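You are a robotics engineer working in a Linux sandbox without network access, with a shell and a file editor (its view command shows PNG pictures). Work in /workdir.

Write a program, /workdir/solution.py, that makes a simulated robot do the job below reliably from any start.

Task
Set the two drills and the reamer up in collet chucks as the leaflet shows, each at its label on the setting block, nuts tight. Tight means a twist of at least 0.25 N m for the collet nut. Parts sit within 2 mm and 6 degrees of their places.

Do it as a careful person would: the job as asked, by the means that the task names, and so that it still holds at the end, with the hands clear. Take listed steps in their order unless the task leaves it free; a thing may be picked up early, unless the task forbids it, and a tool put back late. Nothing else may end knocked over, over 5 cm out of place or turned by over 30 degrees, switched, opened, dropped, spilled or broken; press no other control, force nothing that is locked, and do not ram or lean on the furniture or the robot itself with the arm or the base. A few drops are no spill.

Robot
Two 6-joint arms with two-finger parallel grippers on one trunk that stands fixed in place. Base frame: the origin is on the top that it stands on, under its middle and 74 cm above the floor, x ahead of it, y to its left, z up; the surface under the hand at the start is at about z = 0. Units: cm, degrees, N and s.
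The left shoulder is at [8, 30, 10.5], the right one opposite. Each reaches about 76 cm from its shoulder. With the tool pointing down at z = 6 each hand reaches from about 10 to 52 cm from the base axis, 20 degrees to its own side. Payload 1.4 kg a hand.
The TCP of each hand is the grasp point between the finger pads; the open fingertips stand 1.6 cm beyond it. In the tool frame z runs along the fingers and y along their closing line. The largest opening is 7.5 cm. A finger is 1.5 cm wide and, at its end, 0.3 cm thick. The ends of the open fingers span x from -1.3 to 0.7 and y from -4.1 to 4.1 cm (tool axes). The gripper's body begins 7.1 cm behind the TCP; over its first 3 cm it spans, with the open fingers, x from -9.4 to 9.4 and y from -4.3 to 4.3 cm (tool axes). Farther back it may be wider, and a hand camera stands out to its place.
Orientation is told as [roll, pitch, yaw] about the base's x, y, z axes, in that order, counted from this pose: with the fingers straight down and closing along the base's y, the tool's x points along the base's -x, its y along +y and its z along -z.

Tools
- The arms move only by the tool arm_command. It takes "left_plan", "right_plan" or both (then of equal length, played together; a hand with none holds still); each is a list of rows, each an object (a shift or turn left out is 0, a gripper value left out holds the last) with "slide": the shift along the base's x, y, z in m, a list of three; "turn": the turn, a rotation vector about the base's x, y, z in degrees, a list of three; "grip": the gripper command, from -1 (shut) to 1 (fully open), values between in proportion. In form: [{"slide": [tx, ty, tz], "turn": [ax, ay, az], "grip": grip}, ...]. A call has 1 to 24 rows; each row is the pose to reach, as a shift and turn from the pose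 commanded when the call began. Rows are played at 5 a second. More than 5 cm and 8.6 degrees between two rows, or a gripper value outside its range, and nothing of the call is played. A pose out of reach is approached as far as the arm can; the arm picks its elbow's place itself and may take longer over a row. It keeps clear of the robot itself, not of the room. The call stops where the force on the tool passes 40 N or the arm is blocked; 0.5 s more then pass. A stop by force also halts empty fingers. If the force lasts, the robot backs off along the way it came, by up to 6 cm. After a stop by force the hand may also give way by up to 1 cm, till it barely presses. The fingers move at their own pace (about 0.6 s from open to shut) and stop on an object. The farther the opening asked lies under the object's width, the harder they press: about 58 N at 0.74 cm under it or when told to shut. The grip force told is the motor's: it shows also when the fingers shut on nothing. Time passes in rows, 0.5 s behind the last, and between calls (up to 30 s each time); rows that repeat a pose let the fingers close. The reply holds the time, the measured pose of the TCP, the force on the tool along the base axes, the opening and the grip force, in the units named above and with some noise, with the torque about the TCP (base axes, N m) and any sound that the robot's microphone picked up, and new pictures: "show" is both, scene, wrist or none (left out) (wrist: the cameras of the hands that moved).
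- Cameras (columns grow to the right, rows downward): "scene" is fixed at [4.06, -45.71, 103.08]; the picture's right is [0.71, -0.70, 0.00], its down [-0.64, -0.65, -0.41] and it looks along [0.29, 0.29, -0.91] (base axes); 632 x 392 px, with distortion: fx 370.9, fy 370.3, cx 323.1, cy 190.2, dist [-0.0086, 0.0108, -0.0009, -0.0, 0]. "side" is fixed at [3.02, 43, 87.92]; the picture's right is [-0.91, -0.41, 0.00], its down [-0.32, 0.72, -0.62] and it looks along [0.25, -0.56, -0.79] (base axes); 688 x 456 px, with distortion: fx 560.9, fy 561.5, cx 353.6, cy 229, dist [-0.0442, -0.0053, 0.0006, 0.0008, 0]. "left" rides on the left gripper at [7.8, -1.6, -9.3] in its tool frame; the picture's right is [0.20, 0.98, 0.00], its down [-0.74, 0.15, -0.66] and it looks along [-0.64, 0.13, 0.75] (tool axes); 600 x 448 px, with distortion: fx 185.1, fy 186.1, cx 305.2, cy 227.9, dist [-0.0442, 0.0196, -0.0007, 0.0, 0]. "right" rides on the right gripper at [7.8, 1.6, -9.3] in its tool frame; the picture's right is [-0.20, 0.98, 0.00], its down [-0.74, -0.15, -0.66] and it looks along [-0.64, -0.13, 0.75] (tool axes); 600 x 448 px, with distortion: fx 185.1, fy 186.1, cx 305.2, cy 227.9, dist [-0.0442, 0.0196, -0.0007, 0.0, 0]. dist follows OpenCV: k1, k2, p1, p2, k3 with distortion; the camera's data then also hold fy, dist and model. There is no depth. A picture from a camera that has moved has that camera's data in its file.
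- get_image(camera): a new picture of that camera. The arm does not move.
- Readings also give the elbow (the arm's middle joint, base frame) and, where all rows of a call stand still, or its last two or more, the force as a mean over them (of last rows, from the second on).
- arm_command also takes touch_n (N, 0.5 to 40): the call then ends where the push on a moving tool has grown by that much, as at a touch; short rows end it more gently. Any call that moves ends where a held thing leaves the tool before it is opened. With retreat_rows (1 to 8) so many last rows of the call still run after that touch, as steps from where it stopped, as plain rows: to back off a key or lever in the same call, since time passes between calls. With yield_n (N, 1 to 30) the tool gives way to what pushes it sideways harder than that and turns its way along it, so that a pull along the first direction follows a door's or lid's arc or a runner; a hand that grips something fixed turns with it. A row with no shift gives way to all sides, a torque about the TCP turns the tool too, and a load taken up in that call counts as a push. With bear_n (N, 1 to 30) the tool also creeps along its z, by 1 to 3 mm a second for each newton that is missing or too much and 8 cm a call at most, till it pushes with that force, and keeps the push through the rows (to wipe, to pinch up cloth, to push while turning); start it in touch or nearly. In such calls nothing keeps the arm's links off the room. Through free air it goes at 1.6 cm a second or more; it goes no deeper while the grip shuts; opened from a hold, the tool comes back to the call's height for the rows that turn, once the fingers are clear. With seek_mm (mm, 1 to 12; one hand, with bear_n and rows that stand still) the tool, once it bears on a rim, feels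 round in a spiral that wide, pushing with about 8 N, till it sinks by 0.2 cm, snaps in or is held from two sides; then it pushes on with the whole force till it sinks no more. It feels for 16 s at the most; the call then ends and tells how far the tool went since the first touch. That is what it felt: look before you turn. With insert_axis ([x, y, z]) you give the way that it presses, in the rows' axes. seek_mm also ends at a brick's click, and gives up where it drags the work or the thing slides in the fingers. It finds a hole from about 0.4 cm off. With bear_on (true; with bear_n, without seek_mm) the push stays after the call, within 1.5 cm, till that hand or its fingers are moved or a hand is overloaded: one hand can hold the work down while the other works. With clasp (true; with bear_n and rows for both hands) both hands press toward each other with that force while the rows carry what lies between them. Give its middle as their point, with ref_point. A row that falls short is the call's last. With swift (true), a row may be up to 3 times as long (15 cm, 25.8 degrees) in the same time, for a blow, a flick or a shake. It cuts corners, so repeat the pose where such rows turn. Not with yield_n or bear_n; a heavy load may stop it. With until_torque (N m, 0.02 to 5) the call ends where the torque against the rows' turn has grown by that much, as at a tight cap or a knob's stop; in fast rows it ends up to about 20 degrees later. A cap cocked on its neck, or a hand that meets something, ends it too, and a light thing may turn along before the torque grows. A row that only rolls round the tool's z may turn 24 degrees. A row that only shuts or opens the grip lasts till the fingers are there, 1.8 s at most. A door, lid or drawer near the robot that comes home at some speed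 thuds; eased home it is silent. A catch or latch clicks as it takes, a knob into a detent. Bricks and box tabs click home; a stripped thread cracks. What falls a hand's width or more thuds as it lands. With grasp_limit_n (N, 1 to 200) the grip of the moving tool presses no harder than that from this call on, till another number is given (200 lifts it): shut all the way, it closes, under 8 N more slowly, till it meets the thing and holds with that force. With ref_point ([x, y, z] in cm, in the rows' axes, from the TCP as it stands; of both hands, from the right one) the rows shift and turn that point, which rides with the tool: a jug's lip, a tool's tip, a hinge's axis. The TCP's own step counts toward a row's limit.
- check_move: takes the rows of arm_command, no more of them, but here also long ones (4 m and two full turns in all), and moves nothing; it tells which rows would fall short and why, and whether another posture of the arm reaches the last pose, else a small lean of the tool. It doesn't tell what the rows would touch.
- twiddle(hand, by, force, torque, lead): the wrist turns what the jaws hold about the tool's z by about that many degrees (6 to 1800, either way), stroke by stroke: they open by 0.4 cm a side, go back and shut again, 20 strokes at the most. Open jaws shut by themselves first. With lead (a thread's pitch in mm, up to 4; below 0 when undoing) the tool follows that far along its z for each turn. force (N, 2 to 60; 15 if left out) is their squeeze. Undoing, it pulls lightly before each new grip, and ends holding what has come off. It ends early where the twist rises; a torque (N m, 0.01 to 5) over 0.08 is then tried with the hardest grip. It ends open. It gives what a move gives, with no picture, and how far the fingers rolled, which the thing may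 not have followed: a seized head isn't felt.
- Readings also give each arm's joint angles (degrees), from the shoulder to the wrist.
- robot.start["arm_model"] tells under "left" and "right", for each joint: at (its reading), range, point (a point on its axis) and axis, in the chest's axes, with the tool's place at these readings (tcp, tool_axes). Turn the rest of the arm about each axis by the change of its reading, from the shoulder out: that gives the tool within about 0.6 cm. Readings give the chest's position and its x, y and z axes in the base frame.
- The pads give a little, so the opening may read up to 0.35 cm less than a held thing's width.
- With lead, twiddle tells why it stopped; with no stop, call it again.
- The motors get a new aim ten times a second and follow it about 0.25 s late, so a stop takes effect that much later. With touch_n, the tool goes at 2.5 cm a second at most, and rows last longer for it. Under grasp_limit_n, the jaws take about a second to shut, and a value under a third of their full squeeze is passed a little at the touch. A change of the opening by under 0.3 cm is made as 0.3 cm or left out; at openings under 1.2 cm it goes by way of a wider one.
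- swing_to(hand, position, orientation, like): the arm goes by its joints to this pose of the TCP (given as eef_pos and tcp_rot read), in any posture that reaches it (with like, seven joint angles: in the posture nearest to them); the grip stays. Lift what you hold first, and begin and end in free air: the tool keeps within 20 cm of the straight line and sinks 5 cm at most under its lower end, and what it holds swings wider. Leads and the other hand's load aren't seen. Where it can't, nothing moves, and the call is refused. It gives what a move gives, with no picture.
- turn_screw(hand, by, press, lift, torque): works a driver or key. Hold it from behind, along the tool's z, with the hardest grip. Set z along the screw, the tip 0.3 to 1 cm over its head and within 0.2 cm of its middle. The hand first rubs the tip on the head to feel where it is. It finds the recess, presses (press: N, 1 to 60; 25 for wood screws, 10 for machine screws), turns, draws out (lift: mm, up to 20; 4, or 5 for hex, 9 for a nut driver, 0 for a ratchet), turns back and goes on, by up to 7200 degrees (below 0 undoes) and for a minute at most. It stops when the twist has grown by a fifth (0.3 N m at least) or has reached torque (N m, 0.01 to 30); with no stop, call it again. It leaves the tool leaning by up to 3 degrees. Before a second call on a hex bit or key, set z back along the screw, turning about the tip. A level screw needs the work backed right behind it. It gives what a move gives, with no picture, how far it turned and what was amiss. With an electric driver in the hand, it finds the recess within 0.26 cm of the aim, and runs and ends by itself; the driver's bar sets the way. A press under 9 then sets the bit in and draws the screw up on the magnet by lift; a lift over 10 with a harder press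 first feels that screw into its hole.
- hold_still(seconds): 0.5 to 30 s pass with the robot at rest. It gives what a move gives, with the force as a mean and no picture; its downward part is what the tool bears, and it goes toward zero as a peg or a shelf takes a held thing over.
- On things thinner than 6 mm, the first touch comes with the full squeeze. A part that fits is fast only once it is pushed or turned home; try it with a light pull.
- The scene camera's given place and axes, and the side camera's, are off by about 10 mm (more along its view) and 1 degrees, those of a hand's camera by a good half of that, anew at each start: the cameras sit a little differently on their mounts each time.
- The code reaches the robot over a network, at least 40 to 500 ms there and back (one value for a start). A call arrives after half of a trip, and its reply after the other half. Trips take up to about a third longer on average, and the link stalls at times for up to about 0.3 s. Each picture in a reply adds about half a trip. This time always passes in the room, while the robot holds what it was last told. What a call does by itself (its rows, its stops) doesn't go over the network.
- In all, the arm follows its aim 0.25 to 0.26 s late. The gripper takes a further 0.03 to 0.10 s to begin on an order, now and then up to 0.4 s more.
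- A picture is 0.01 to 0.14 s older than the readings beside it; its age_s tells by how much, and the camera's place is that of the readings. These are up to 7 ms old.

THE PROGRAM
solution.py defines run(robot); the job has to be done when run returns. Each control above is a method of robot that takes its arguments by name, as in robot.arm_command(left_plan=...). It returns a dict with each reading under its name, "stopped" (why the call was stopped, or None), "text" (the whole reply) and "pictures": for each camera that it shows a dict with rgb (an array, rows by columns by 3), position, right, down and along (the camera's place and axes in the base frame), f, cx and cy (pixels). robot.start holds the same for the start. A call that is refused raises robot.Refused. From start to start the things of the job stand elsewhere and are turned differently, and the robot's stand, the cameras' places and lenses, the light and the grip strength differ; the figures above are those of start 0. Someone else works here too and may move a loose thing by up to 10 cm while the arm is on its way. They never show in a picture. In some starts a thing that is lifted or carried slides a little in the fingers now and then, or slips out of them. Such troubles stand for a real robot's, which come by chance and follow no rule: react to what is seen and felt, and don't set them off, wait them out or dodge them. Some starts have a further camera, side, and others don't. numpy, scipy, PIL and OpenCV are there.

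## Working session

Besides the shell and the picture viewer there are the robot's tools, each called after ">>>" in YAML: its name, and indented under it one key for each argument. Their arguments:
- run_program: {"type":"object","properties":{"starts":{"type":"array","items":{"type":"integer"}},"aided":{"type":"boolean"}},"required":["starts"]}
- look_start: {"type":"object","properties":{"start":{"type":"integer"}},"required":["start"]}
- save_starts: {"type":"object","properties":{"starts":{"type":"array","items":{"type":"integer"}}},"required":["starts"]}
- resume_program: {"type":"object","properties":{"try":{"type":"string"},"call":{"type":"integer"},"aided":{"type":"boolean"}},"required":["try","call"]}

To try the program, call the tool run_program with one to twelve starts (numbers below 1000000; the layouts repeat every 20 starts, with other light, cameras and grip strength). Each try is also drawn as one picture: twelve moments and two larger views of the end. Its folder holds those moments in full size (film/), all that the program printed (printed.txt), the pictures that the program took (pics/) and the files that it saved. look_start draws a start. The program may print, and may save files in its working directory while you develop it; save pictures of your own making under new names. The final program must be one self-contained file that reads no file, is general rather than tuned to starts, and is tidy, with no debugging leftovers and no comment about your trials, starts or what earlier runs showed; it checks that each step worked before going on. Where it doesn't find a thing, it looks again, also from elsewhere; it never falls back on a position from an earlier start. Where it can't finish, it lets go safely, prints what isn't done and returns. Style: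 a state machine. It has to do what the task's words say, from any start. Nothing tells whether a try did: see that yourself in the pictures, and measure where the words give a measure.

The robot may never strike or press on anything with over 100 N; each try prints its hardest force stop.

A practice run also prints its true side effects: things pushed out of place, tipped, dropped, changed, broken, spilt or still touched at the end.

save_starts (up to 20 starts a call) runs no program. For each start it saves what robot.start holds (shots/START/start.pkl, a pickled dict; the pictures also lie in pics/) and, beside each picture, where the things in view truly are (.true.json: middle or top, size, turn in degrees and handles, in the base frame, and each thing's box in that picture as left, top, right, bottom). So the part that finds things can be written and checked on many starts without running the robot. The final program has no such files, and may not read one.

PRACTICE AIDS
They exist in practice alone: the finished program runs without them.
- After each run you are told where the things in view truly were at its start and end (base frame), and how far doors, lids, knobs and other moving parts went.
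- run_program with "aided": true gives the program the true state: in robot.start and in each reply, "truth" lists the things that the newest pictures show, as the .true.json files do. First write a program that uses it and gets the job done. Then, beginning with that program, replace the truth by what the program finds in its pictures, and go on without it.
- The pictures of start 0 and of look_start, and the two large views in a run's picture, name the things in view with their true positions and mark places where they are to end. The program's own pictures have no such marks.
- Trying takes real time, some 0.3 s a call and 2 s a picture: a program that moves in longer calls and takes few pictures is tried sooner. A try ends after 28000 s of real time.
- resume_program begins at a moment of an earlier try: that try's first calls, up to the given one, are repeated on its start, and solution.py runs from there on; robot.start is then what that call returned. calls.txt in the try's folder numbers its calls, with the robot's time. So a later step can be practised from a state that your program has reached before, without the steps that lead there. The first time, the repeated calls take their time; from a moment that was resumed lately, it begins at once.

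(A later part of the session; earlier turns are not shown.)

```bash
cd /workdir && cat src/00* src/10* src/20* src/30* 2>/dev/null
```

```text
import itertools
from dataclasses import dataclass, replace
from enum import Enum
from functools import cache, partial

import cv2
import numpy as np
from scipy.optimize import linear_sum_assignment
from scipy.spatial import ConvexHull, cKDTree

# ---------------------------------------------------------------- geometry (cm)

X, Y, Z = np.eye(3)
DEG = np.pi / 180
DOWN = np.diag([-1.0, 1.0, -1.0])


def vec(*values):
    return np.array(values, float)


def norm(v):
    return float(np.linalg.norm(v))


def unit(v):
    return v / max(norm(v), 1e-12)


def cross(a, b):
    return vec(a[1] * b[2] - a[2] * b[1], a[2] * b[0] - a[0] * b[2], a[0] * b[1] - a[1] * b[0])


def skew(v):
    return np.array([[0, -v[2], v[1]], [v[2], 0, -v[0]], [-v[1], v[0], 0]])


def rotation(vector):
    return cv2.Rodrigues(np.array(vector, float))[0]


def rotation_vector(R):
    sine = vec(R[2, 1] - R[1, 2], R[0, 2] - R[2, 0], R[1, 0] - R[0, 1]) / 2
    cosine = (np.trace(R) - 1) / 2
    if cosine < -0.99:
        return cv2.Rodrigues(np.array(R))[0].ravel()
    return unit(sine) * np.arctan2(norm(sine), cosine)


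def about(axis, degrees):
    return rotation(axis * degrees * DEG)


def turning(a, b):
    """The least rotation that takes direction a to direction b."""
    normal = cross(a, b)
    return rotation(unit(normal) * np.arctan2(norm(normal), a @ b))


def angle(a, b):
    return np.arctan2(norm(cross(a, b)), a @ b) / DEG


def bearing(v):
    return np.arctan2(v[1], v[0]) / DEG


def wrap(degrees, period=360):
    return (degrees + period / 2) % period - period / 2


def off_line(points, a, b):
    """The least distance from some points to the stretch from a to b."""
    shares = np.clip((points - a) @ (b - a) / ((b - a) @ (b - a)), 0, 1)
    return np.linalg.norm(points - a - np.outer(shares, b - a), axis=1).min()


class Pose:
    """A rigid placement: rotation R and position p."""
    __slots__ = ('p', 'R')

    def __init__(self, p=(0, 0, 0), R=None):
        self.p = np.array(p, float)
        self.R = np.eye(3) if R is None else R

    def __matmul__(self, other):
        if isinstance(other, Pose):
            return Pose(self.p + self.R @ other.p, self.R @ other.R)
        return np.asarray(other, float) @ self.R.T + self.p

    @property
    def inverse(self):
        return Pose(-self.p @ self.R, self.R.T)

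    @property
    def axis(self):
        return self.R[:, 2]

    def local(self, points):
        return (points - self.p) @ self.R

    def shifted(self, shift):
        return Pose(self.p + shift, self.R)

    def turned(self, R, centre):
        return Pose(centre + R @ (self.p - centre), R @ self.R)

    def nudged(self, twist):
        """Moved by a small shift and turn, both given in its own axes."""
        return Pose(self.p + self.R @ twist[:3], self.R @ rotation(twist[3:]))

    def toward(self, other, share):
        turn = rotation_vector(other.R @ self.R.T)
        return Pose(self.p + (other.p - self.p) * share, rotation(turn * share) @ self.R)

    def gap(self, other):
        """Distance and angle to another pose."""
        return norm(other.p - self.p), norm(rotation_vector(other.R @ self.R.T)) / DEG

    def twists(self):
        """Matrix taking a twist in its own axes to a twist about the origin."""
        matrix = np.zeros((6, 6))
        matrix[:3, :3] = matrix[3:, 3:] = self.R
        matrix[:3, 3:] = skew(self.p) @ self.R
        return matrix


class Solid:
    """The convex hull of some corners."""

    def __init__(self, corners):
        self.corners = np.array(corners, float)
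        self.planes = np.unique(ConvexHull(self.corners).equations.round(4), axis=0)

    @classmethod
    def box(cls, xs, ys, zs):
        return cls(list(itertools.product(xs, ys, zs)))

    @classmethod
    def cone(cls, r0, z0, r1, z1, sides=16):
        turns = np.arange(sides) * 2 * np.pi / sides
        return cls([(r * np.cos(a), r * np.sin(a), z) for r, z in ((r0, z0), (r1, z1)) for a in turns])

    def distance(self, points):
        return (points @ self.planes[:, :3].T + self.planes[:, 3]).max(-1)

    def hides(self, eye, points, grow):
        """Which points cannot be seen from the eye for this solid."""
        near = self.planes[:, :3] @ eye + self.planes[:, 3] - grow
        far = points @ self.planes[:, :3].T + self.planes[:, 3] - grow
        share = near / np.where(near == far, 1e-9, near - far)
        enter = np.where((near > 0) & (far <= 0), share, 0).max(1)
        leave = np.where((near <= 0) & (far > 0), share, 1).min(1)
        return ~((near > 0) & (far > 0)).any(1) & (enter < leave)

    def tops(self, points):
        """Its height over each of some points on the bench; zero beside it or where it hangs high."""
        level, slope = points @ self.planes[:, :3].T + self.planes[:, 3], self.planes[:, 2]
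        heights = -level / np.where(np.abs(slope) < 1e-3, 1e-3, slope)
        top, bottom = heights[:, slope > -1e-3].min(1), heights[:, slope <= -1e-3].max(1)
        return np.where((top > bottom) & (bottom < 10), top, 0)

    def cloud(self, spacing):
        """Points spread over its surface."""
        points = [self.corners]
        for a, b, c in self.corners[ConvexHull(self.corners).simplices]:
            n = int(max(norm(b - a), norm(c - a), norm(c - b)) / spacing * 2) + 1
            points.append([a + (b - a) * i / n + (c - a) * j / n
                           for i in range(n + 1) for j in range(n + 1 - i)])
        points = np.vstack(points)
        return points[np.unique(np.round(points / spacing), axis=0, return_index=True)[1]]


# ---------------------------------------------------------------- the arms' build

SIDES = {'left': 1.0, 'right': -1.0}
UPPER_ARM, FOREARM, WRIST_DROP = 26.4, vec(24.5, 0, 6.0), 7.4
WRIST_TO_TCP = vec(4.4, 0, 16.63)
JOINT_MIN = vec(-148, -88, 2, -88, 2, -118)
JOINT_MAX = vec(173, 118, 175, 88, 178, 118)


def foot(side):
    return vec(6, 30 * side, 0)


def chain(side, q):
    """The tool's pose at these joint angles, and each joint's place and axis."""
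    R = about(Z, -side * q[0])
    shoulder = foot(side) + R @ vec(2, 0, 10.5)
    hinge = R[:, 1]
    R = R @ about(Y, q[1])
    elbow = shoulder + R[:, 2] * UPPER_ARM
    R = R @ about(Y, q[2] - 90)
    knuckle = elbow + R @ FOREARM
    R = R @ about(Y, q[3] - 90)
    wrist, lean = knuckle - R[:, 2] * WRIST_DROP, side * R[:, 0]
    R = R @ about(X, side * (q[4] - 90)) @ about(Z, side * q[5]) @ DOWN
    places = np.array([foot(side), shoulder, elbow, knuckle, wrist, wrist])
    axes = np.array([-side * Z, hinge, hinge, hinge, lean, -side * R[:, 2]])
    return Pose(wrist + R @ WRIST_TO_TCP, R), places, axes


def joints_for(side, tool):
    """The joint angles for a tool pose, or None beyond the arm's length."""
    wrist = tool.p - tool.R @ WRIST_TO_TCP - foot(side)
    swing = bearing(wrist)
    M = about(Z, -swing) @ tool.R @ DOWN
    pitch = np.arctan2(M[0, 2], M[2, 2])
    out = np.hypot(wrist[0], wrist[1]) - 2 + WRIST_DROP * np.sin(pitch)
    up = wrist[2] - 10.5 + WRIST_DROP * np.cos(pitch)
    fore = norm(FOREARM)
    cosine = (out * out + up * up - UPPER_ARM ** 2 - fore ** 2) / (2 * UPPER_ARM * fore)
    if abs(cosine) > 1:
        return None
    bend = np.arccos(cosine)
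    shoulder = np.arctan2(out, up) - np.arctan2(fore * np.sin(bend), UPPER_ARM + fore * cosine)
    elbow = bend + np.arctan2(FOREARM[2], FOREARM[0])
    lean = -np.arcsin(np.clip(M[1, 2], -1, 1))
    roll = np.arctan2(M[1, 0], M[1, 1])
    return vec(-side * swing * DEG, shoulder, elbow, pitch + np.pi - shoulder - elbow,
               np.pi / 2 + side * lean, side * roll) / DEG


def slack(q):
    """Degrees left before a joint's stop, a stretched elbow or a folded wrist."""
    if q is None:
        return -180.0
    return min((q - JOINT_MIN).min(), (JOINT_MAX - q).min(), (q[2] - 25) / 2, 72 - abs(q[4] - 90))


# ---------------------------------------------------------------- what things look like
# An outline is a list of rows: a point, the direction of the edge there (the inside lies
# to its left), and how the colour changes outward (zeros: in any way).
# A skin is a list of rows: a point, the way it faces, and the tint expected there.

ANY = (0, 0, 0)
BRIGHTENS = (0.58, 0.58, 0.58)
DARKENS = (-0.58, -0.58, -0.58)
CLEAR, SOLID, SHINY, LIGHT, DARK, RED, BLUE, YELLOW = range(8)
FADES = {RED: (-0.5, 0.6, 0.6), BLUE: (0.8, 0.5, -0.3), YELLOW: (-0.45, -0.1, 0.89)}


def line(a, b, count, change=ANY, trim=0.08):
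    a, b = np.array(a, float), np.array(b, float)
    shares = np.linspace(trim, 1 - trim, count)[:, None]
    return np.hstack([a + (b - a) * shares, np.tile(np.r_[unit(b - a), change], (count, 1))])


def ring(radius, z, count, change=ANY, centre=(0, 0), span=(0, 360)):
    a = (span[0] + (span[1] - span[0]) * (np.arange(count) + 0.5) / count) * DEG
    return np.c_[centre[0] + radius * np.cos(a), centre[1] + radius * np.sin(a), z + 0 * a,
                 -np.sin(a), np.cos(a), 0 * a, np.tile(change, (count, 1))]


def polygon(corners, spacing, change=ANY, trim=0.08):
    corners = np.array(corners, float)
    return np.vstack([line(a, b, int(norm(b - a) / spacing) + 2, change, trim)
                      for a, b in zip(corners, np.roll(corners, -1, 0))])


def rectangle(xs, ys, z, spacing, change=ANY, trim=0.08):
    corners = [(xs[0], ys[0], z), (xs[1], ys[0], z), (xs[1], ys[1], z), (xs[0], ys[1], z)]
    return polygon(corners, spacing, change, trim)


def flanks(eye, r0, z0, r1, z1, count, change=ANY):
    """The two sides of a cone's silhouette."""
    cosine = (r0 + (r1 - r0) / (z1 - z0) * (eye[2] - z0)) / max(np.hypot(eye[0], eye[1]), 1e-6)
    if abs(cosine) > 0.95:
        return np.zeros((0, 9))
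    sides = []
    for sign in (1, -1):
        a = np.arctan2(eye[1], eye[0]) + sign * np.arccos(cosine)
        ends = [(r * np.cos(a), r * np.sin(a), z) for r, z in ((r0, z0), (r1, z1))]
        sides.append(line(*ends[::sign], count, change, 0.12))
    return np.vstack(sides)


def face(rows, tint, facing=Z):
    """Skin at the points of an outline, all facing one way."""
    return np.c_[rows[:, :3], np.tile(np.r_[facing, tint], (len(rows), 1))]


def wall(rows, tint, rise=0):
    """Skin at the points of a level outline, facing outward and so many degrees upward."""
    facing = np.cross(rows[:, 3:6], Z) * np.cos(rise * DEG) + Z * np.sin(rise * DEG)
    return np.c_[rows[:, :3], facing, np.full(len(rows), tint)]


def sphere(count):
    z, a = np.linspace(-1, 1, count), np.arange(count) * 2.39996
    return np.c_[np.sqrt(1 - z * z) * np.cos(a), np.sqrt(1 - z * z) * np.sin(a), z]


SIGHT_LINES = sphere(160)


class Shape:
    """Solids, skin, fixed edges, round flanks and rims; z is the axis, the origin at the bottom."""

    def __init__(self, solids, skin, edges, cones=(), rims=(), round=False):
        self.solids, self.cones, self.round = solids, cones, round
        self.skin, self.edges = np.vstack(skin), np.vstack(edges)
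        self.rims = np.vstack(rims) if rims else np.zeros((0, 9))
        self.corners = np.vstack([solid.corners for solid in solids])
        self.centre = (self.corners.min(0) + self.corners.max(0)) / 2
        self.reach = np.linalg.norm(self.corners - self.centre, axis=1).max()
        self.height = self.corners[:, 2].max()
        self.cloud = np.vstack([solid.cloud(0.6 if self.reach < 20 else 1.5) for solid in solids])
        self.shown = np.array([self.showing(way) for way in SIGHT_LINES], np.float32)

    def showing(self, way):
        """How much each point of the skin counts when seen from one direction."""
        points, halo = self.skin[:, :3], self.skin[:, 6] == CLEAR
        ends = points - way * 50 * halo[:, None] + way * 0.45 * ~halo[:, None]
        covered = np.any([np.where(halo, solid.hides(way * 900, ends, 0.15), solid.hides(way * 900, ends, -0.1))
                          for solid in self.solids], 0)
        return ~covered * np.where(halo, 1, np.maximum(self.skin[:, 3:6] @ way, 0))

    def outline(self, eye):
        """Rims count only where they are silhouette: the side faces one way, the end the other."""
        outward = np.cross(self.rims[:, 3:6], Z)
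        sight = eye - self.rims[:, :3]
        upward = np.where(self.rims[:, 2] > self.rims[:, 2].mean(), 1, -1) if len(self.rims) else 1
        end_seen = sight[:, 2] * upward > 0
        rims = self.rims[((outward * sight).sum(1) > 0) != end_seen].copy()
        rims[eye[2] < rims[:, 2], 3:6] *= -1
        return np.vstack([self.edges, rims] + [flanks(eye, *cone) for cone in self.cones])


SOCKET_PITCH, BLOCK_TOP = 8.5, 4.8
COLOURS = (RED, BLUE, YELLOW)
SHANK, CHUCK_LENGTH, COLLET_LENGTH, TOOL_LENGTH, NUT_HEIGHT = 4.0, 9.0, 3.5, 10.5, 2.5


class BlockShape(Shape):
    RAILS, RAIL_TOP = ((-2.92, -2.22), (2.22, 2.92)), 5.6

    def __init__(self):
        xs, ys, z = (-13, 13), (-4.95, 3.35), BLOCK_TOP
        solids = [Solid.box(xs, ys, (0, z)), Solid.box((-16.2, 16.2), (-2.6, 1.6), (0, 1.2))]
        solids += [Solid.box((-12.8, 12.8), rail, (z, self.RAIL_TOP)) for rail in self.RAILS]
        skin = [face(line((-12, y, self.RAIL_TOP), (12, y, self.RAIL_TOP), 5), DARK) for y in (-2.55, 2.55)]
        skin += [face(line((-12, 0, z), (12, 0, z), 6, trim=0), LIGHT), wall(rectangle((-14, 14), (-6, 4.4), z, 5), CLEAR, 45)]
        edges = [rectangle(xs, ys, z, 1.0)]
        for k, colour in enumerate(COLOURS):
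            x, y = (k - 1) * SOCKET_PITCH - 3.02, -3.94
            skin.append(face(ring(0.3, z, 8, centre=(x, y)), colour))
            edges.append(ring(1.02, z, 14, centre=((k - 1) * SOCKET_PITCH, 0)))
            edges.append(rectangle((x - 0.75, x + 0.75), (y - 0.82, y + 0.82), z, 0.6, FADES[colour], 0.2))
        super().__init__(solids, skin, edges)

    def outline(self, eye):
        rails = []
        for front, back in self.RAILS:
            low = BLOCK_TOP if eye[1] < front else self.RAIL_TOP
            high = BLOCK_TOP if eye[1] > back else self.RAIL_TOP
            rails += [line((-12.8, front, low), (12.8, front, low), 22, BRIGHTENS, 0.03),
                      line((12.8, back, high), (-12.8, back, high), 22, BRIGHTENS, 0.03)]
        return np.vstack([self.edges] + rails)


def chuck_shape():
    half = np.arcsin(2.1 / 2.5) / DEG
    x, top = 2.5 * np.cos(half * DEG), 5.5
    arcs = ((-half, half), (180 - half, 180 + half))
    rim = [(2.5 * np.cos(a * DEG), 2.5 * np.sin(a * DEG)) for arc in arcs for a in np.linspace(*arc, 7)]
    solids = [Solid.cone(0.9, 0, 0.9, SHANK), Solid([(*xy, z) for xy in rim for z in (SHANK, top)]),
              Solid.cone(1.6, top, 1.56, CHUCK_LENGTH)]
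    skin = [wall(ring(1.5, 6.6, 10), SOLID), wall(ring(1.5, 8.3, 14), LIGHT), wall(ring(2.05, 4.8, 20), DARK),
            face(ring(1.95, 5.4, 14), DARK), face(ring(1.7, SHANK, 10), DARK, -Z), face(ring(1.35, 9, 8), SOLID),
            wall(ring(0.7, 0.7, 8), SHINY), wall(ring(0.7, 2.2, 8), SHINY)]
    skin += [wall(ring(*where, 10), CLEAR, rise) for *where, rise in
             ((1.6, 2.4, 0), (1.0, -0.6, -60), (3.0, 3.9, 0), (3.0, 5.7, 0), (2.2, 7.7, 0), (1.8, 9.6, 45))]
< truncated lines 376-486 >
...irst is the one for setting it in
    seat: float        # the height of its foot above the chuck's foot
    entry: float       # how far above its seat it meets what it goes into
    least: float       # the likeness from which a picture is taken to show it


NUT_HOLD = Hold(1.5, 0.8, 4.05)
CHUCK_KIND = Kind('chuck', CHUCK, (Hold(7.6, 0.35, 3.18), Hold(4.75, 0.2, 4.6)), 0.0, SHANK, 0.5)
NUT_KIND = Kind('nut', NUT, (NUT_HOLD,), 8.56, 7.6, 0.55)
COLLET_KINDS = [Kind(size + ' collet', shape, (Hold(3.1, 0.8, 2.45),), 6.65, 2.35, 0.38)
                for size, shape in zip(('large', 'small', 'medium'), COLLETS)]
TOOL_KINDS = [Kind(name, shape, (Hold(6.8, 0.0, 2 * radius - 0.12),), 5.65, 4.5, 0.3)
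              for name, shape, radius in zip(('spot drill', 'twist drill', 'reamer'), TOOLS, TOOL_RADII)]
STEPS = ([CHUCK_KIND] * 3, COLLET_KINDS, TOOL_KINDS, [NUT_KIND] * 3)


class HandShape:
    """The gripper in the tool frame; the left one mirrors the right."""
    # Finger (-1 or 1), the ends of a silhouette edge, points on it, least opening that shows it.
    EDGES = ((-1, (0.77, -2.0, -4.64), (0.77, -0.68, -1.47), 10, 0),
             (-1, (0.75, -0.54, -0.72), (0.76, -0.21, 1.08), 5, 0),
             (-1, (0.63, -2.29, -6.51), (0.65, -2.27, -5.1), 5, 0),
             (-1, (-1.15, -0.01, 0.71), (-4.85, -0.23, -3.4), 10, 3),
             (-1, (0.61, -0.07, 1.42), (0.5, -0.05, 1.48), 2, 3),
             (1, (0.74, 0.19, 1.08), (0.73, 0.52, -0.73), 5, 0),
             (1, (0.75, 0.67, -1.48), (0.77, 2.39, -5.66), 12, 0),
             (1, (-6.05, 0.22, -4.68), (-1.1, -0.1, 0.71), 10, 6),
             (1, (0.6, -0.05, 1.42), (0.7, 0.1, 1.35), 2, 3),
             (1, (0.0, 2.29, -6.27), (-3.0, 2.32, -6.25), 6, 6))
    TIP = Solid([(0.75, 0, 1.55), (0.75, 0.2, 1.55), (-0.4, 0, 1.55), (-0.4, 0.2, 1.55),
                 (0.75, 0, -1.1), (0.75, 0.6, -1.1), (-2.8, 0, -1.1), (-2.8, 0.6, -1.1)])
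    ROOT = Solid([(0.75, 0, -1.1), (0.75, 0.6, -1.1), (-2.8, 0, -1.1), (-2.8, 0.6, -1.1),
                  (0.75, 2.4, -5.3), (-6.6, 2.4, -5.3), (-6.6, 0, -5.3),
                  (0.75, 0, -7.2), (0.75, 2.4, -7.2), (-8, 0, -7.2), (-8, 2.4, -7.2)])
    BODY = (Solid.box((-9.5, 0.8), (-4.4, 4.4), (-10.2, -6.3)), Solid.box((-7.5, -1.3), (-3.1, 3.1), (-20, -10)))

    BALLS = np.array([(0, 0, -2), (-4, 0, -7), (6, 0, -9.3)])

    def __init__(self, side):
        self.mirror = vec(1, -side, 1)
        self.camera = Solid([*Solid.box((5.9, 9.8), (-0.3, 3.5), (-11.6, -7.5)).corners * self.mirror,
                             *Solid.box((0, 1), (-1, 1), (-13, -9)).corners])
        self.width = 7.5
        self.solids = ()

    def outline(self, eye):
        rows = []
        for finger, a, b, count, least in self.EDGES:
            if self.width >= least:
                ends = (np.array([b, a]) + finger * self.width / 2 * Y) * self.mirror
                rows.append(line(*ends[::int(self.mirror[1])], count, BRIGHTENS, 0))
        return np.vstack(rows)

    def extremes(self, width):
        """The corners of the fingertips, and those of all the rest."""
        tips, roots = (np.vstack([(solid.corners + width / 2 * Y) * (1, sign, 1) for sign in (1, -1)])
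                       for solid in (self.TIP, self.ROOT))
        return tips, np.vstack([roots, self.camera.corners, *(solid.corners for solid in self.BODY)])

    def gaps(self, points, width):
        """How far points given in the tool frame are from the gripper."""
        folded = np.c_[points[:, 0], np.abs(points[:, 1]) - width / 2, points[:, 2]]
        return np.min([solid.distance(folded) for solid in (self.TIP, self.ROOT)] +
                      [solid.distance(points) for solid in (*self.BODY, self.camera)], 0)

    def hides(self, eye, points, grow):
        hidden = np.any([solid.hides(eye, points, grow) for solid in self.BODY], 0)
        for finger in (1, -1):
            flip, shift = vec(1, finger, 1), self.width / 2 * Y
            for solid in (self.TIP, self.ROOT):
                hidden |= solid.hides(eye * flip - shift, points * flip - shift, grow)
        return hidden


# ---------------------------------------------------------------- pictures

def grid(xs, ys, step, z=0.0):
    return np.stack(np.meshgrid(np.arange(xs[0], xs[1] + 1e-6, step), np.arange(ys[0], ys[1] + 1e-6, step), [z]), -1).reshape(-1, 3)


class View:
    """One picture with its lens; the colours are scaled by those of the bench top."""
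    BENCH = vec(78, 95, 115)

    def __init__(self, camera, picture, posture):
        self.camera, self.posture = camera, posture
        self.size = vec(*np.shape(picture['rgb'])[1::-1])
        self.focal = vec(picture['f'], picture.get('fy', picture['f']))
        self.middle = vec(picture['cx'], picture['cy'])
        self.dist = np.array(picture.get('dist', np.zeros(5)), float)
        self.image = np.asarray(picture['rgb'], np.float32)
        self.image *= (self.BENCH / self.bench_colour()).astype(np.float32)
        self.blurs = {0: self.image}

    def bench_colour(self):
        """The bluest wide patch of the bench in view; failing that, what this camera saw before."""
        points = self.camera.pose.local(grid((0, 56), (-66, 50), 1.0))
        colours = sample(self.image, self.pixels(points[self.frames(points)])) + 1
        if len(colours) > 300:
            blueness = np.log(colours[:, 2] / colours[:, 0])
            top = np.percentile(blueness, 85)
            if self.camera.bench is None or top > np.log(self.camera.bench[2] / self.camera.bench[0]) - 0.1:
                self.camera.bench = np.median(colours[np.abs(blueness - top + 0.03) < 0.08], 0)
        return self.BENCH if self.camera.bench is None else self.camera.bench

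    def tint_maps(self, shaded):
        """How well each pixel passes for each tint, from -1 to 1; where shaded, dark means darker."""
        red, green, blue = np.log((self.blurred(0.6) + 4) / (self.BENCH + 4).astype(np.float32)).transpose(2, 0, 1)
        light, warm = (red + green + blue) / 3, red - blue
        black, neutral = np.tanh((-0.9 - light) / 0.15), np.tanh((warm - 0.13) / 0.06)
        solid = np.maximum(np.tanh((np.abs(warm) - 0.15) / 0.06), black)
        dark = np.maximum(black, np.minimum(neutral, np.tanh((-0.3 * shaded - light) / (0.2 + 0.15 * shaded))))
        return np.stack([-solid, solid, solid, np.minimum(neutral, np.tanh((light - 0.05) / 0.15)), dark,
                         np.tanh((red - green - 0.3 * (green - blue) - 0.35) / 0.08), np.tanh((-warm - 0.13) / 0.06),
                         np.tanh((green - blue - 0.47) / 0.1)])

    def blurred(self, sigma):
        if sigma not in self.blurs:
            self.blurs[sigma] = cv2.GaussianBlur(self.image, (0, 0), sigma)
        return self.blurs[sigma]

    def pixels(self, points):
        """Where points given in the camera's frame appear."""
        depth = np.maximum(points[..., 2], 0.01)
        x, y = np.clip(points[..., 0] / depth, -4, 4), np.clip(points[..., 1] / depth, -4, 4)
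        k1, k2, p1, p2, k3 = self.dist
        r = x * x + y * y
        bent = np.minimum(r, 4.5)
        scale = 1 + bent * (k1 + bent * (k2 + bent * k3))
        return np.stack([x * scale + 2 * p1 * x * y + p2 * (r + 2 * x * x),
                         y * scale + p1 * (r + 2 * y * y) + 2 * p2 * x * y], -1) * self.focal + self.middle

    def frames(self, points, border=4):
        """Which points given in the camera's frame fall inside the picture."""
        uv = self.pixels(points)
        ahead = (points[..., 2] > 2) & (np.abs(points[..., :2]).max(-1) < 2 * points[..., 2])
        return ahead & (uv > border).all(-1) & (uv < self.size - 1 - border).all(-1)

    def rays(self, uv):
        matrix = np.array([[self.focal[0], 0, self.middle[0]], [0, self.focal[1], self.middle[1]], [0, 0, 1]])
        flat = cv2.undistortPointsIter(np.asarray(uv, float).reshape(-1, 1, 2), matrix, self.dist,
                                       None, None, (3, 30, 1e-5))[:, 0]
        return np.c_[flat, np.ones(len(flat))]


def sample(image, uv):
    """The image's values at any array of pixel places."""
    flat = np.asarray(uv, np.float32).reshape(-1, 2)
    grid = np.resize(flat, (len(flat) // 1024 + 1, 1024, 2))
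    values = cv2.remap(image, grid, None, cv2.INTER_LINEAR, borderMode=cv2.BORDER_REPLICATE)
    return values.reshape(-1, *image.shape[2:])[:len(flat)].reshape(uv.shape[:-1] + image.shape[2:])


def contrast(step, change):
    """How well colour steps across edges agree with the expected change."""
    signed = np.maximum(np.einsum('...c,...c', step, change), 0)
    return np.where(change.any(-1), signed, np.sqrt(np.einsum('...c,...c', step, step)))


@dataclass
class Fit:
    """A shape laid over a picture."""
    pose: Pose                 # of the shape, in the camera's frame
    offset: np.ndarray         # from the expected pose, in units of its uncertainty
    information: np.ndarray    # what the edges tell about that offset
    support: float             # the share of its outline that lies on edges
    length: float              # of the outline in view, in pixels


def merit(fit):
    return fit.support - 0.004 * fit.offset @ fit.offset if fit else 0.0


class Aligner:
    """Fits a shape's outline to a picture, starting from an uncertain pose."""
    SWELL = 0.35

    def __init__(self, view, shape, pose, spread, hidden):
        self.view, self.shape, self.pose, self.spread, self.hidden = view, shape, pose, spread, hidden

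    def placed(self, offset):
        return self.pose.nudged(self.spread @ offset)

    def seen_edges(self, pose):
        edges = self.shape.outline(pose.local(np.zeros(3)))
        edges = edges[self.view.frames(pose @ edges[:, :3])]
        return edges[~self.hidden(pose, edges[:, :3])] if len(edges) else edges

    def project(self, pose, edges):
        """Pixels, outward normals, pixels per cm along the edge, and pixel motion per offset."""
        steps = np.concatenate([np.zeros((1, len(edges), 3)), edges[None, :, 3:6],
                                np.broadcast_to(np.eye(3)[:, None], (3, len(edges), 3))])
        uv = self.view.pixels(pose @ (edges[:, :3] + 0.01 * steps))
        along, slide = (uv[1] - uv[0]) * 100, (uv[2:] - uv[0]).transpose(1, 2, 0) * 100
        scale = np.linalg.norm(along, axis=1) + 1e-9
        normals = np.c_[-along[:, 1], along[:, 0]] / scale[:, None]
        motion = np.concatenate([slide, np.cross(edges[:, None, :3], slide)], 2) @ self.spread
        return uv[0], normals, scale, motion

    def search(self, edges, doubt, keep):
        """The most promising offsets, by sampling from coarse to fine."""
        edges = edges[::len(edges) // 130 + 1]
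        uv, normals, _, motion = self.project(self.pose, edges)
        across = np.einsum('nk,nkj->nj', normals, motion)
        rng = np.random.default_rng(0)
        offsets = rng.standard_normal((int(np.clip(30 * doubt ** 2, 200, 2500)), 6)) * 1.3
        offsets[0] = 0
        for blur in [b for b in (3, 2) if doubt > 2 * b] + [1.2, 1.2]:
            places = uv + np.einsum('nkj,sj->snk', motion, offsets)
            image = self.view.blurred(blur)
            step = contrast(sample(image, places + normals * blur) - sample(image, places - normals * blur),
                            edges[:, 6:])
            score = (step / (step + 10)).mean(1) - 0.003 * (offsets ** 2).sum(1)
            best = []
            for i in np.argsort(-score)[:300]:
                if all(np.abs(across @ (offsets[i] - other)).mean() > 0.6 * blur for other in best):
                    best.append(offsets[i])
                    if len(best) == 10:
                        break
            local = np.linalg.cholesky(np.linalg.inv(np.eye(6) + across.T @ across / len(uv) / (0.5 * blur) ** 2))
            offsets = np.vstack([best, np.repeat(best, 50, 0) + rng.standard_normal((50 * len(best), 6)) @ local.T])
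        return best[:keep]

    def nearest_edges(self, uv, normals, change, sigma):
        """For each point the distance to the likeliest edge along its normal, and that edge's weight."""
        reach = int(max(5 * sigma, 5)) + 2
        steps = np.arange(-reach, reach + 1) * 0.5
        places = uv[:, None] + steps[:, None] * normals[:, None]
        along = (normals[:, ::-1] * (1, -1))[:, None]
        profile = sample(self.view.image, np.stack([places - along, places, places + along])).mean(0)
        slope = contrast(profile[:, 2:] - profile[:, :-2], change[:, None])
        before, peak, after, steps = slope[:, :-2], slope[:, 1:-1], slope[:, 2:], steps[2:-2]
        score = ((peak >= before) & (peak > after)) * peak / (peak + 12) * np.exp(-0.5 * (steps / sigma) ** 2)
        at = np.arange(len(uv)), score.argmax(1)
        before, peak, after = before[at], peak[at], after[at]
        distance = steps[at[1]] + np.clip(0.25 * (before - after) / np.minimum(before - 2 * peak + after, -1e-6), -1, 1)
        return distance, (score[at] > 0) * peak ** 2 / (peak ** 2 + 40)

    def refine(self, offset, sigmas):
        """Pull the outline onto the edges. It may also swell as a whole, since blur shifts them."""
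        edges = self.seen_edges(self.placed(offset))
        if len(edges) < 8:
            return None
        state = np.r_[offset, 0]
        for sigma in sigmas:
            pose = self.placed(state[:6])
            uv, normals, _, motion = self.project(pose, edges)
            pixels_per_cm = np.median(self.view.focal[0] / (pose @ edges[:, :3])[:, 2])
            sigma = np.hypot(sigma, 0.05 * pixels_per_cm)
            distance, weight = self.nearest_edges(uv + normals * state[6] * self.SWELL, normals, edges[:, 6:], sigma)
            gaps = np.linalg.norm(np.diff(uv, axis=0), axis=1)
            span = np.minimum(np.minimum(np.r_[gaps, 6], np.r_[6, gaps]), 6) + 0.01
            weight = weight / (1 + (distance / (0.7 * sigma)) ** 2) ** 2
            trust = weight * span / max(12, span.sum() / 40) / 0.25 ** 2
            across = np.c_[np.einsum('nk,nkj->nj', normals, motion), np.full(len(uv), self.SWELL)]
            told = across.T @ (across * trust[:, None])
            state = state + np.linalg.solve(told + np.eye(7), across.T @ (trust * distance) - state)
        information = told[:6, :6] - np.outer(told[6, :6], told[6, :6]) / (told[6, 6] + 1)
        return Fit(self.placed(state[:6]), state[:6], information, (weight @ span) / span.sum(), span.sum())

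    def run(self, tries=3):
        edges = self.seen_edges(self.pose)
        if len(edges) < 8:
            return None
        _, normals, _, motion = self.project(self.pose, edges)
        doubt = np.sqrt((np.einsum('nk,nkj->nj', normals, motion) ** 2).sum(1).mean())
        starts = self.search(edges, doubt, tries) if doubt > 1.0 else [np.zeros(6)]
        fits = [self.refine(start, (2, 1.5, 1.2, 1, 1)) for start in starts]
        return max(filter(None, fits), key=merit, default=None)
```

```bash
cd /workdir && sed -n 138,260p src/20_shapes.py
```

```text
    solids = [Solid.cone(0.9, 0, 0.9, SHANK), Solid([(*xy, z) for xy in rim for z in (SHANK, top)]),
              Solid.cone(1.6, top, 1.56, CHUCK_LENGTH)]
    skin = [wall(ring(1.5, 6.6, 10), SOLID), wall(ring(1.5, 8.3, 14), LIGHT), wall(ring(2.05, 4.8, 20), DARK),
            face(ring(1.95, 5.4, 14), DARK), face(ring(1.7, SHANK, 10), DARK, -Z), face(ring(1.35, 9, 8), SOLID),
            wall(ring(0.7, 0.7, 8), SHINY), wall(ring(0.7, 2.2, 8), SHINY)]
    skin += [wall(ring(*where, 10), CLEAR, rise) for *where, rise in
             ((1.6, 2.4, 0), (1.0, -0.6, -60), (3.0, 3.9, 0), (3.0, 5.7, 0), (2.2, 7.7, 0), (1.8, 9.6, 45))]
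    rims = [ring(2.5, z, 11, BRIGHTENS, span=arc) for z in (SHANK, top) for arc in arcs]
    rims += [line((s * x, s * 2.1, z), (-s * x, s * 2.1, z), 5, BRIGHTENS) for z in (SHANK, top) for s in (1, -1)]
    edges = [ring(1.53, CHUCK_LENGTH, 22), ring(1.24, CHUCK_LENGTH, 22, BRIGHTENS), ring(1.58, top, 16)]
    return Shape(solids, skin, edges, [(1.6, top, 1.58, CHUCK_LENGTH, 8)], rims)


def collet_shape(bore, colour):
    solids = [Solid.cone(0.87, 0, 1.23, 2.5),
              Solid([*Solid.cone(1.23, 2.5, 1.26, 3.2).corners, *Solid.cone(1.26, 3.2, 1.12, COLLET_LENGTH).corners])]
    skin = [wall(ring((bore + 1.25) / 2, 3.45, 16), colour, 70), wall(ring(1.22, 2.85, 8), colour),
            wall(ring(0.85, 1.2, 10), SHINY), wall(ring(1.6, 1.5, 10), CLEAR), wall(ring(1.6, 3.8, 12), CLEAR, 45)]
    fades = np.array(FADES[colour])
    edges = [ring(bore + 0.17, COLLET_LENGTH, 14, -fades), ring(1.12, COLLET_LENGTH, 22, fades),
             ring(1.26, 3.2, 22, -fades), ring(1.23, 2.48, 22, fades)]
    return Shape(solids, skin, edges, [(0.87, 0, 1.21, 2.4, 4)], round=True)


def tool_shape(radius, tint):
    skin = [wall(ring(radius / 2, z, 6), tint) for z in np.arange(0.5, TOOL_LENGTH)]
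    skin += [wall(ring(radius + 0.6, z, 8), CLEAR) for z in (1, 3, 5, 7, 9)]
    skin += [wall(ring(0.2, z, 3), CLEAR, rise) for z, rise in ((-0.6, -90), (TOOL_LENGTH + 0.6, 90))]
    return Shape([Solid.cone(radius, 0, radius, TOOL_LENGTH - 0.2, 8)], skin, [np.zeros((0, 9))],
                 [(radius, 0, radius, 5.5, 12), (radius, 5.5, radius, 10, 8)],
                 [ring(radius, 0, 12), ring(radius * 0.9, TOOL_LENGTH - 0.2, 12)], round=True)


def nut_shape():
    skin = [face(ring(1.5, 2.4, 14), DARK), face(ring(0.9, 2.4, 6), DARK), wall(ring(1.9, 1.2, 14), DARK),
            wall(ring(2.5, 2.7, 14), CLEAR, 45), wall(ring(2.5, -0.2, 14), CLEAR, -45), wall(ring(2.6, 1.2, 14), CLEAR)]
    return Shape([Solid.cone(2.03, 0, 2.03, NUT_HEIGHT - 0.15)], skin, [ring(0.84, NUT_HEIGHT, 14)],
                 [(2.02, 0, 2.02, 2.35, 5, BRIGHTENS)], [ring(2.02, 0, 30, BRIGHTENS), ring(2.02, 2.35, 30)], round=True)


def box_halo(xs, ys, top):
    xs, ys = np.add(xs, (-0.8, 0.8)), np.add(ys, (-0.8, 0.8))
    return np.vstack([wall(rectangle(xs, ys, top + 0.5, 3), CLEAR, 45), wall(rectangle(xs, ys, -0.3, 3), CLEAR, -45)])


CHUCK_HOLES = [vec(x, 0, 0.6) for x in (-7.74, 0, 7.74)]
COLLET_HOLES = [vec(x, -3, 0.45) for x in (-6.2, 0, 6.2)]
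TOOL_HOLES = [vec(x, 3, 0.4) for x in (-6.2, 0, 6.2)]


def chuck_stand_shape():
    xs, ys, top = (-11, 11), (-3.5, 3.5), 4.6
    skin = [face(rectangle((-10.2, 10.2), (-2.7, 2.7), top, 2), LIGHT), box_halo(xs, ys, top),
            wall(rectangle(xs, ys, 1, 4), SOLID)]
    edges = [rectangle(xs, ys, top, 1.0), rectangle(xs, ys, 0, 1.5)]
    edges += [ring(1.06, top, 12, BRIGHTENS, hole) for hole in CHUCK_HOLES]
    return Shape([Solid.box(xs, ys, (0, top))], skin, edges)


def tool_stand_shape():
    xs, high, low = (-9.5, 9.5), 3.4, 1.53
    skin = [face(rectangle((-8.7, 8.7), (0.8, 4.7), high, 2.5), LIGHT), face(rectangle((-8.7, 8.7), (-4.8, -1.2), low, 2.5), LIGHT),
            box_halo(xs, (-5.5, 5.5), 2.5)]
    edges = [rectangle(xs, (0, 5.5), high, 1.2), rectangle(xs, (-5.5, 0), low, 1.2)]
    edges += [ring(1.08, low, 12, BRIGHTENS, hole) for hole in COLLET_HOLES]
    return Shape([Solid.box(xs, (0, 5.5), (0, high)), Solid.box(xs, (-5.5, 5.5), (0, low))], skin, edges)


def leaflet_shape():
    sheet = np.array([(-21, -9.65, 0), (21, -9.65, 0), (21, 3.6, 26.5), (-21, 3.6, 26.5)])
    inner = sheet.mean(0) + (sheet - sheet.mean(0)) * 0.92
    skin = [face(polygon(inner, 4), LIGHT, unit(vec(0, -2, 1))), wall(line((-21, -11, 0), (21, -11, 0), 14), CLEAR, -45)]
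    skin += [wall(line((x, -9 if x > 0 else -5, 1), (x, -5 if x > 0 else -9, 1), 4), CLEAR) for x in (-22.3, 22.3)]
    return Shape([Solid([*sheet, (-21, 9.65, 0), (21, 9.65, 0)])], skin, [polygon(sheet, 1.5)])


def robot_stand_shape():
    solids = [Solid.cone(5, 0, 4.6, 12), Solid([*Solid.cone(3.5, 10, 3.5, 11).corners, *Solid.cone(3.5, 69, 3.5, 70).corners - 20 * X])]
    for side in SIDES.values():
        solids += [Solid(Solid.box((-4, 4), (-10.2, 10.2), (0, 1)).corners + foot(side)),
                   Solid(Solid.cone(4.6, 0, 4.6, 8).corners + foot(side))]
    return Shape(solids, [np.zeros((0, 7))], [np.zeros((0, 9))])


ROBOT_STAND = robot_stand_shape()
BLOCK, CHUCK, NUT = BlockShape(), chuck_shape(), nut_shape()
CHUCK_STAND, TOOL_STAND, LEAFLET = chuck_stand_shape(), tool_stand_shape(), leaflet_shape()
TOOL_RADII = (0.6, 0.4, 0.5)
COLLETS = [collet_shape(radius, colour) for radius, colour in zip(TOOL_RADII, COLOURS)]
TOOLS = [tool_shape(radius, tint) for radius, tint in zip(TOOL_RADII, (YELLOW, DARK, LIGHT))]


@dataclass(frozen=True)
class Hold:
    """The height on a part's axis at which the pads take it, how far beyond the TCP, and the opening there."""
    height: float
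    depth: float
    width: float

    @property
    def opening(self):
        return self.width + 2.1

    def fits(self, width):
        return abs(width - self.width) < 0.2 + 0.08 * self.width

    def grasp(self, azimuth, pitch):
        """The tool's pose in the part's frame, leaning from its axis toward the azimuth."""
        R = about(Z, azimuth) @ about(Y, -pitch) @ DOWN
        return Pose(Z * self.height - R[:, 2] * self.depth, R)


@dataclass(eq=False)
class Kind:
    """A kind of part: how it is held, and how it sits in a chuck."""
    name: str
    shape: Shape
    holds: tuple       # the first is the one for setting it in
    seat: float        # the height of its foot above the chuck's foot
    entry: float       # how far above its seat it meets what it goes into
    least: float       # the likeness from which a picture is taken to show it
```

```bash
cd /workdir && cat src/40* src/45* 
```

```text
# ---------------------------------------------------------------- what is believed about the cell

def spread_of(shift, turn):
    """Standard deviations of a pose: cm and degrees, one number or three each."""
    return np.r_[np.broadcast_to(shift, 3), np.broadcast_to(turn, 3) * DEG]


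def doubt(shape, R, shift, turn, spin=0.0, pivot=None):
    """The spread of a shape's pose: along and about its carrier's axes, and about its own axis."""
    turns = np.c_[R.T * turn, Z * spin] * DEG
    turns[2] *= not shape.round
    return np.block([[R.T * shift, skew(shape.centre if pivot is None else pivot) @ turns], [np.zeros((3, 3)), turns]])


class Filter:
    """One Kalman filter over the errors of the arms, the cameras and every thing's pose."""

    def __init__(self):
        self.covariance = np.zeros((0, 0))
        self.members = []

    def enrol(self, member, deviations):
        start = len(self.covariance)
        member.slot = slice(start, start + len(deviations))
        self.covariance = np.pad(self.covariance, (0, len(deviations)))
        self.members.append(member)
        self.reset(member.slot, deviations)

    def reset(self, slot, deviations, kept=0.0):
        self.covariance[slot] *= kept
        self.covariance[:, slot] *= kept
        self.loosen(slot, np.asarray(deviations) * np.sqrt(1 - kept * kept))

    def loosen(self, slot, deviations):
        deviations = np.diag(deviations) if np.ndim(deviations) == 1 else deviations
        self.covariance[slot, slot] += deviations @ deviations.T

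    def blank(self):
        return np.zeros((6, len(self.covariance)))

    def spread(self, jacobian):
        return np.linalg.cholesky(jacobian @ self.covariance @ jacobian.T + np.diag([1e-6] * 3 + [1e-8] * 3))

    def absorb(self, jacobian, spread, fit):
        gain = np.linalg.solve(spread, jacobian @ self.covariance).T
        self.covariance -= gain @ (np.eye(6) - np.linalg.inv(np.eye(6) + fit.information)) @ gain.T
        self.correct(gain @ fit.offset)

    def observe(self, row, surprise, deviation):
        """Take in one measured number, which depends on the errors as the row tells."""
        gain = self.covariance @ row / (row @ self.covariance @ row + deviation ** 2)
        self.covariance -= np.outer(gain, row @ self.covariance)
        self.correct(gain * surprise)

    def correct(self, correction):
        for member in self.members:
            member.correct(correction[member.slot])


class Thing:
    """A rigid thing, placed in the base frame or carried by an arm."""

    def __init__(self, kalman, name, shape, placement, deviations, carrier=None):
        self.kalman, self.name, self.shape = kalman, name, shape
        self.placement, self.carrier = placement, carrier
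        kalman.enrol(self, deviations)

    @property
    def pose(self):
        return self.carrier.pose @ self.placement if self.carrier else self.placement

    @property
    def centre(self):
        return self.pose @ self.shape.centre

    def put(self, placement, deviations, carrier=None):
        self.placement, self.carrier = placement, carrier
        self.kalman.reset(self.slot, deviations)

    def correct(self, twist):
        self.placement = self.placement.nudged(twist)

    def jacobian(self):
        matrix = self.carrier.jacobian() if self.carrier else self.kalman.blank()
        matrix[:, self.slot] = self.pose.twists()
        return matrix


class Camera(Thing):
    def __init__(self, kalman, name, placement, deviations, carrier=None):
        super().__init__(kalman, name, None, placement, deviations, carrier)
        self.bench = None


class Linkage:
    """Where a hand truly is, given its joint readings: a shifted foot, offsets, sag and play."""
    SAG = vec(0, 0.3, 0, -0.35, -0.3, -0.08)
    SAG_FREE = vec(0, 0, 100, 70, 90, 0)
    PLAY = vec(0.13, 0.1, 0.1, 0.14, 0.14, 0.16)

    def __init__(self, kalman, side):
        self.kalman, self.side = kalman, side
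        self.errors = np.r_[np.zeros(12), self.SAG, np.zeros(6)]
        self.q = self.pose = None
        kalman.enrol(self, np.r_[spread_of((0.7, 0.5, 0.25), (0.4, 0.7, 0.3)),
                                 0.7, 0.7, 0.7, 1.6, 1.6, 1.6, np.full(6, 0.15), self.PLAY])

    def solve(self, q):
        e = self.errors
        tool, places, axes = chain(self.side, q + e[6:12] + e[12:18] * (q - self.SAG_FREE) * DEG + e[18:])
        base = Pose(foot(self.side) + e[:3], rotation(e[3:6])) @ Pose(-foot(self.side))
        return base @ tool, base @ places, axes @ base.R.T

    def move_to(self, q):
        if self.q is not None and np.abs(q - self.q).max() > 0.05:
            kept = 0.8 * np.exp(-np.abs(q - self.q).max() / 20)
            self.errors[18:] *= kept
            self.kalman.reset(slice(self.slot.stop - 6, self.slot.stop), self.PLAY, kept)
        self.q = q
        self.correct(0)

    def correct(self, step):
        self.errors += step
        self.pose, self.places, self.axes = self.solve(self.q)

    def jacobian(self):
        joints = np.vstack([np.cross(self.places, self.axes).T, self.axes.T]) * DEG
        matrix = self.kalman.blank()
        matrix[:, self.slot] = np.hstack([Pose(foot(self.side)).twists(), joints,
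                                          joints * (self.q - self.SAG_FREE) * DEG, joints])
        return matrix

    def joints_for(self, tool):
        """The joint readings at which the hand truly has this pose, or None."""
        e = self.errors
        base = Pose(foot(self.side) + e[:3], rotation(e[3:6])) @ Pose(-foot(self.side))
        q = joints_for(self.side, base.inverse @ tool)
        if q is None:
            return None
        return q - e[6:12] - e[12:18] * (q - e[6:12] - self.SAG_FREE) * DEG - e[18:]


# ---------------------------------------------------------------- searching pictures for things

@dataclass
class Rest:
    """A way of lying on the bench, and a spot on the thing that gives it away."""
    pose: Pose
    yaws: range
    anchor: np.ndarray
    tint: int
    spot: float
    most: int


ON_SIDE = about(X, 90)
RESTS = {BLOCK: [Rest(Pose(), range(0, 360, 4), vec(-3.02, -3.94, BLOCK_TOP), BLUE, 0.35, 30)],
         CHUCK_STAND: [Rest(Pose(), range(0, 180, 9), vec(0, 0, 4.6), LIGHT, 2.8, 500)],
         TOOL_STAND: [Rest(Pose(), range(0, 360, 12), vec(0, 0, 2.5), LIGHT, 4.0, 400)],
         LEAFLET: [Rest(Pose(), range(-150, -20, 6), vec(0, -8.2, 3), LIGHT, 1.0, 900)],
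         NUT: [Rest(Pose(), range(1), vec(0, 0, 2.4), DARK, 1.4, 1000),
               Rest(Pose(2.03 * Z, ON_SIDE), range(0, 360, 30), vec(0, 0, 1.2), DARK, 0.9, 300),
               Rest(Pose(2.35 * Z, about(X, 180)), range(1), vec(0, 0, 0), DARK, 1.7, 300)],
         CHUCK: [Rest(Pose(0.3 * Z), range(0, 180, 60), vec(0, 0, 5), DARK, 1.9, 500),
                 Rest(Pose(2.3 * Z, ON_SIDE), range(0, 360, 24), vec(0, 0, 4.8), DARK, 1.0, 400),
                 Rest(Pose(9 * Z, about(X, 180)), range(0, 180, 60), vec(0, 0, 4), DARK, 1.7, 200)]}
RESTS.update({collet: [Rest(Pose(0.1 * Z), range(1), vec(0, 0, 3.5), colour, 0.8, 200),
                       Rest(Pose(0.87 * Z, about(X, 81.5)), range(0, 360, 20), vec(0, 0, 3.0), colour, 0.4, 60),
                       Rest(Pose(3.5 * Z, about(X, 180)), range(1), vec(0, 0, 2.9), colour, 1.0, 100)]
              for collet, colour in zip(COLLETS, COLOURS)})
RESTS.update({tool: [Rest(Pose(radius * Z, ON_SIDE), range(0, 180, 6), vec(0, 0, 5), tint, 0.15, 400)]
              for tool, radius, tint in zip(TOOLS, TOOL_RADII, (YELLOW, DARK, SOLID))})


class Sight:
    """A picture prepared for searching: known things and the arms tell nothing, stands are background."""

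    def __init__(self, cell, view, but=()):
        self.view, self.pose = view, view.camera.pose
        self.stands = [thing for thing in cell.things if thing.shape in (CHUCK_STAND, TOOL_STAND) and thing not in but]
        width, height = view.size.astype(int)
        uv = grid((1.5, width), (1.5, height), 4)[:, :2]
        rays = view.rays(uv) @ self.pose.R.T
        ends = self.pose.p + rays * (self.pose.p[2] / np.maximum(-rays[:, 2], 0.1))[:, None]

        def mask(ignored, grow):
            small = cell.hidden(view.camera, ends, ignored).reshape(len(np.unique(uv[:, 1])), -1)
            return cv2.dilate(cv2.resize(small.astype(np.float32), (width, height)), np.ones((grow, grow)))

        on_stand = mask([thing for thing in cell.things if thing not in self.stands], 3)
        maps = view.tint_maps(on_stand)
        told = np.repeat(1 - mask([*but, *self.stands], 5)[None], len(maps), 0)
        told[:, [0, -1]] = told[:, :, [0, -1]] = 0
        maps[CLEAR] += on_stand * (-maps[DARK] - maps[CLEAR])
        told[[SOLID, SHINY, LIGHT]] *= 1 - on_stand
        self.atlas = np.stack([maps * told, told], -1).reshape(-1, width, 2)

    def shows(self, points):
        shown = self.view.frames(self.pose.local(points), -40)
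        for stand in self.stands:
            for solid in stand.shape.solids:
                shown &= ~solid.hides(stand.pose.local(self.pose.p), stand.pose.local(points), -0.3)
        return shown

    def read(self, places, offsets, tints):
        """Agreement with the tints, and how much is told, at the offsets from each place."""
        points = self.pose.local(places).astype(np.float32)[:, None] + (offsets @ self.pose.R).astype(np.float32)
        uv = np.clip(self.view.pixels(points), 0, self.view.size - 1)
        uv[..., 1] += tints * self.view.size[1]
        sharpness = np.minimum(self.view.focal[0] / np.linalg.norm(places - self.pose.p, axis=1) / 6, 1)
        return sample(self.atlas, uv) * sharpness[:, None, None]


def likeness(sights, shape, R, places):
    """From -1 to 1: how well a shape, turned by R, fits the pictures at each of the places."""
    tints = shape.skin[:, 6]
    shine = np.where(tints == SHINY, np.clip(2 * shape.skin[:, 3:6] @ R[2], 0, 1), 1)
    groups = np.c_[tints != CLEAR, tints == CLEAR, tints == RESTS[shape][0].tint] * shine[:, None]
    sums = np.zeros((len(places), 2, 3))
    for sight in sights:
        near = sight.shows(places + R @ shape.centre)
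        if near.any():
            ways = (sight.pose.p - places[near]) @ R - shape.centre
            weight = shape.shown[(ways @ SIGHT_LINES.T).argmax(1)]
            values = sight.read(places[near], shape.skin[:, :3] @ R.T, tints) * weight[..., None]
            sums[near] += values.transpose(0, 2, 1) @ groups / (weight @ groups + 0.1)[:, None]
    body, around, telltale = (sums[:, 0] / (sums[:, 1] + 0.25)).T
    return body - 0.4 * np.maximum(body - around, 0) - 0.6 * np.maximum(body - telltale, 0)


def patches(sights, places, radius, tint):
    """From -1 to 1: how well a level ring at each of the places shows one tint."""
    sums = np.zeros((len(places), 2))
    for sight in sights:
        near = sight.shows(places)
        if near.any():
            sums[near] += sight.read(places[near], ring(radius, 0, 8)[:, :3], np.full(8, tint)).mean(1)
    return sums[:, 0] / (sums[:, 1] + 0.25)


def polish(sights, shape, pose, turn):
    """Climb to the best place and heading nearby."""
    for scale in (0.6, 0.3, 0.15):
        shifts, best = grid((-1, 1), (-1, 1), 1) * scale, (-2, pose)
        for degrees in (0, -turn * scale, turn * scale) if turn else (0,):
            turned = pose.turned(about(Z, degrees), pose @ shape.centre)
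            scores = likeness(sights, shape, turned.R, turned.p + shifts)
            if scores.max() > best[0]:
                best = scores.max(), turned.shifted(shifts[scores.argmax()])
        score, pose = best
    return score, pose


def search(sights, shape, places, count=1):
    """The likeliest poses of a shape resting at any of the places on the bench, with their scores."""
    found = []
    for rest in RESTS[shape]:
        anchors = places + Z * (rest.pose @ rest.anchor)[2]
        scores = patches(sights, anchors, rest.spot, rest.tint)
        anchors, scores = anchors[scores > -0.5], scores[scores > -0.5]
        if not len(anchors):
            continue
        if shape.reach < 8:
            scores -= np.maximum(patches(sights, anchors, 4.5, rest.tint) + 0.3, 0)
        anchors = anchors[np.argsort(-scores)[:rest.most]]
        turns = [about(Z, yaw) @ rest.pose.R for yaw in rest.yaws]
        scores = np.array([likeness(sights, shape, R, anchors - R @ rest.anchor) for R in turns])
        best, scores = scores.argmax(0), scores.max(0)
        for _ in range(2 * count + 2):
            i = scores.argmax()
            if scores[i] < 0.05:
                break
            pose = Pose(anchors[i] - turns[best[i]] @ rest.anchor, turns[best[i]])
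            found.append(polish(sights, shape, pose, rest.yaws.step if len(turns) > 1 else 0))
            scores[np.linalg.norm(anchors - anchors[i], axis=1) < 0.3 * shape.reach + 0.8] = -1
    chosen = []
    for score, pose in sorted(found, key=lambda item: -item[0]):
        if all(norm((pose @ shape.centre - other @ shape.centre)[:2]) > 3.9 for _, other in chosen):
            chosen.append((score, pose))
    return chosen[:count]
```

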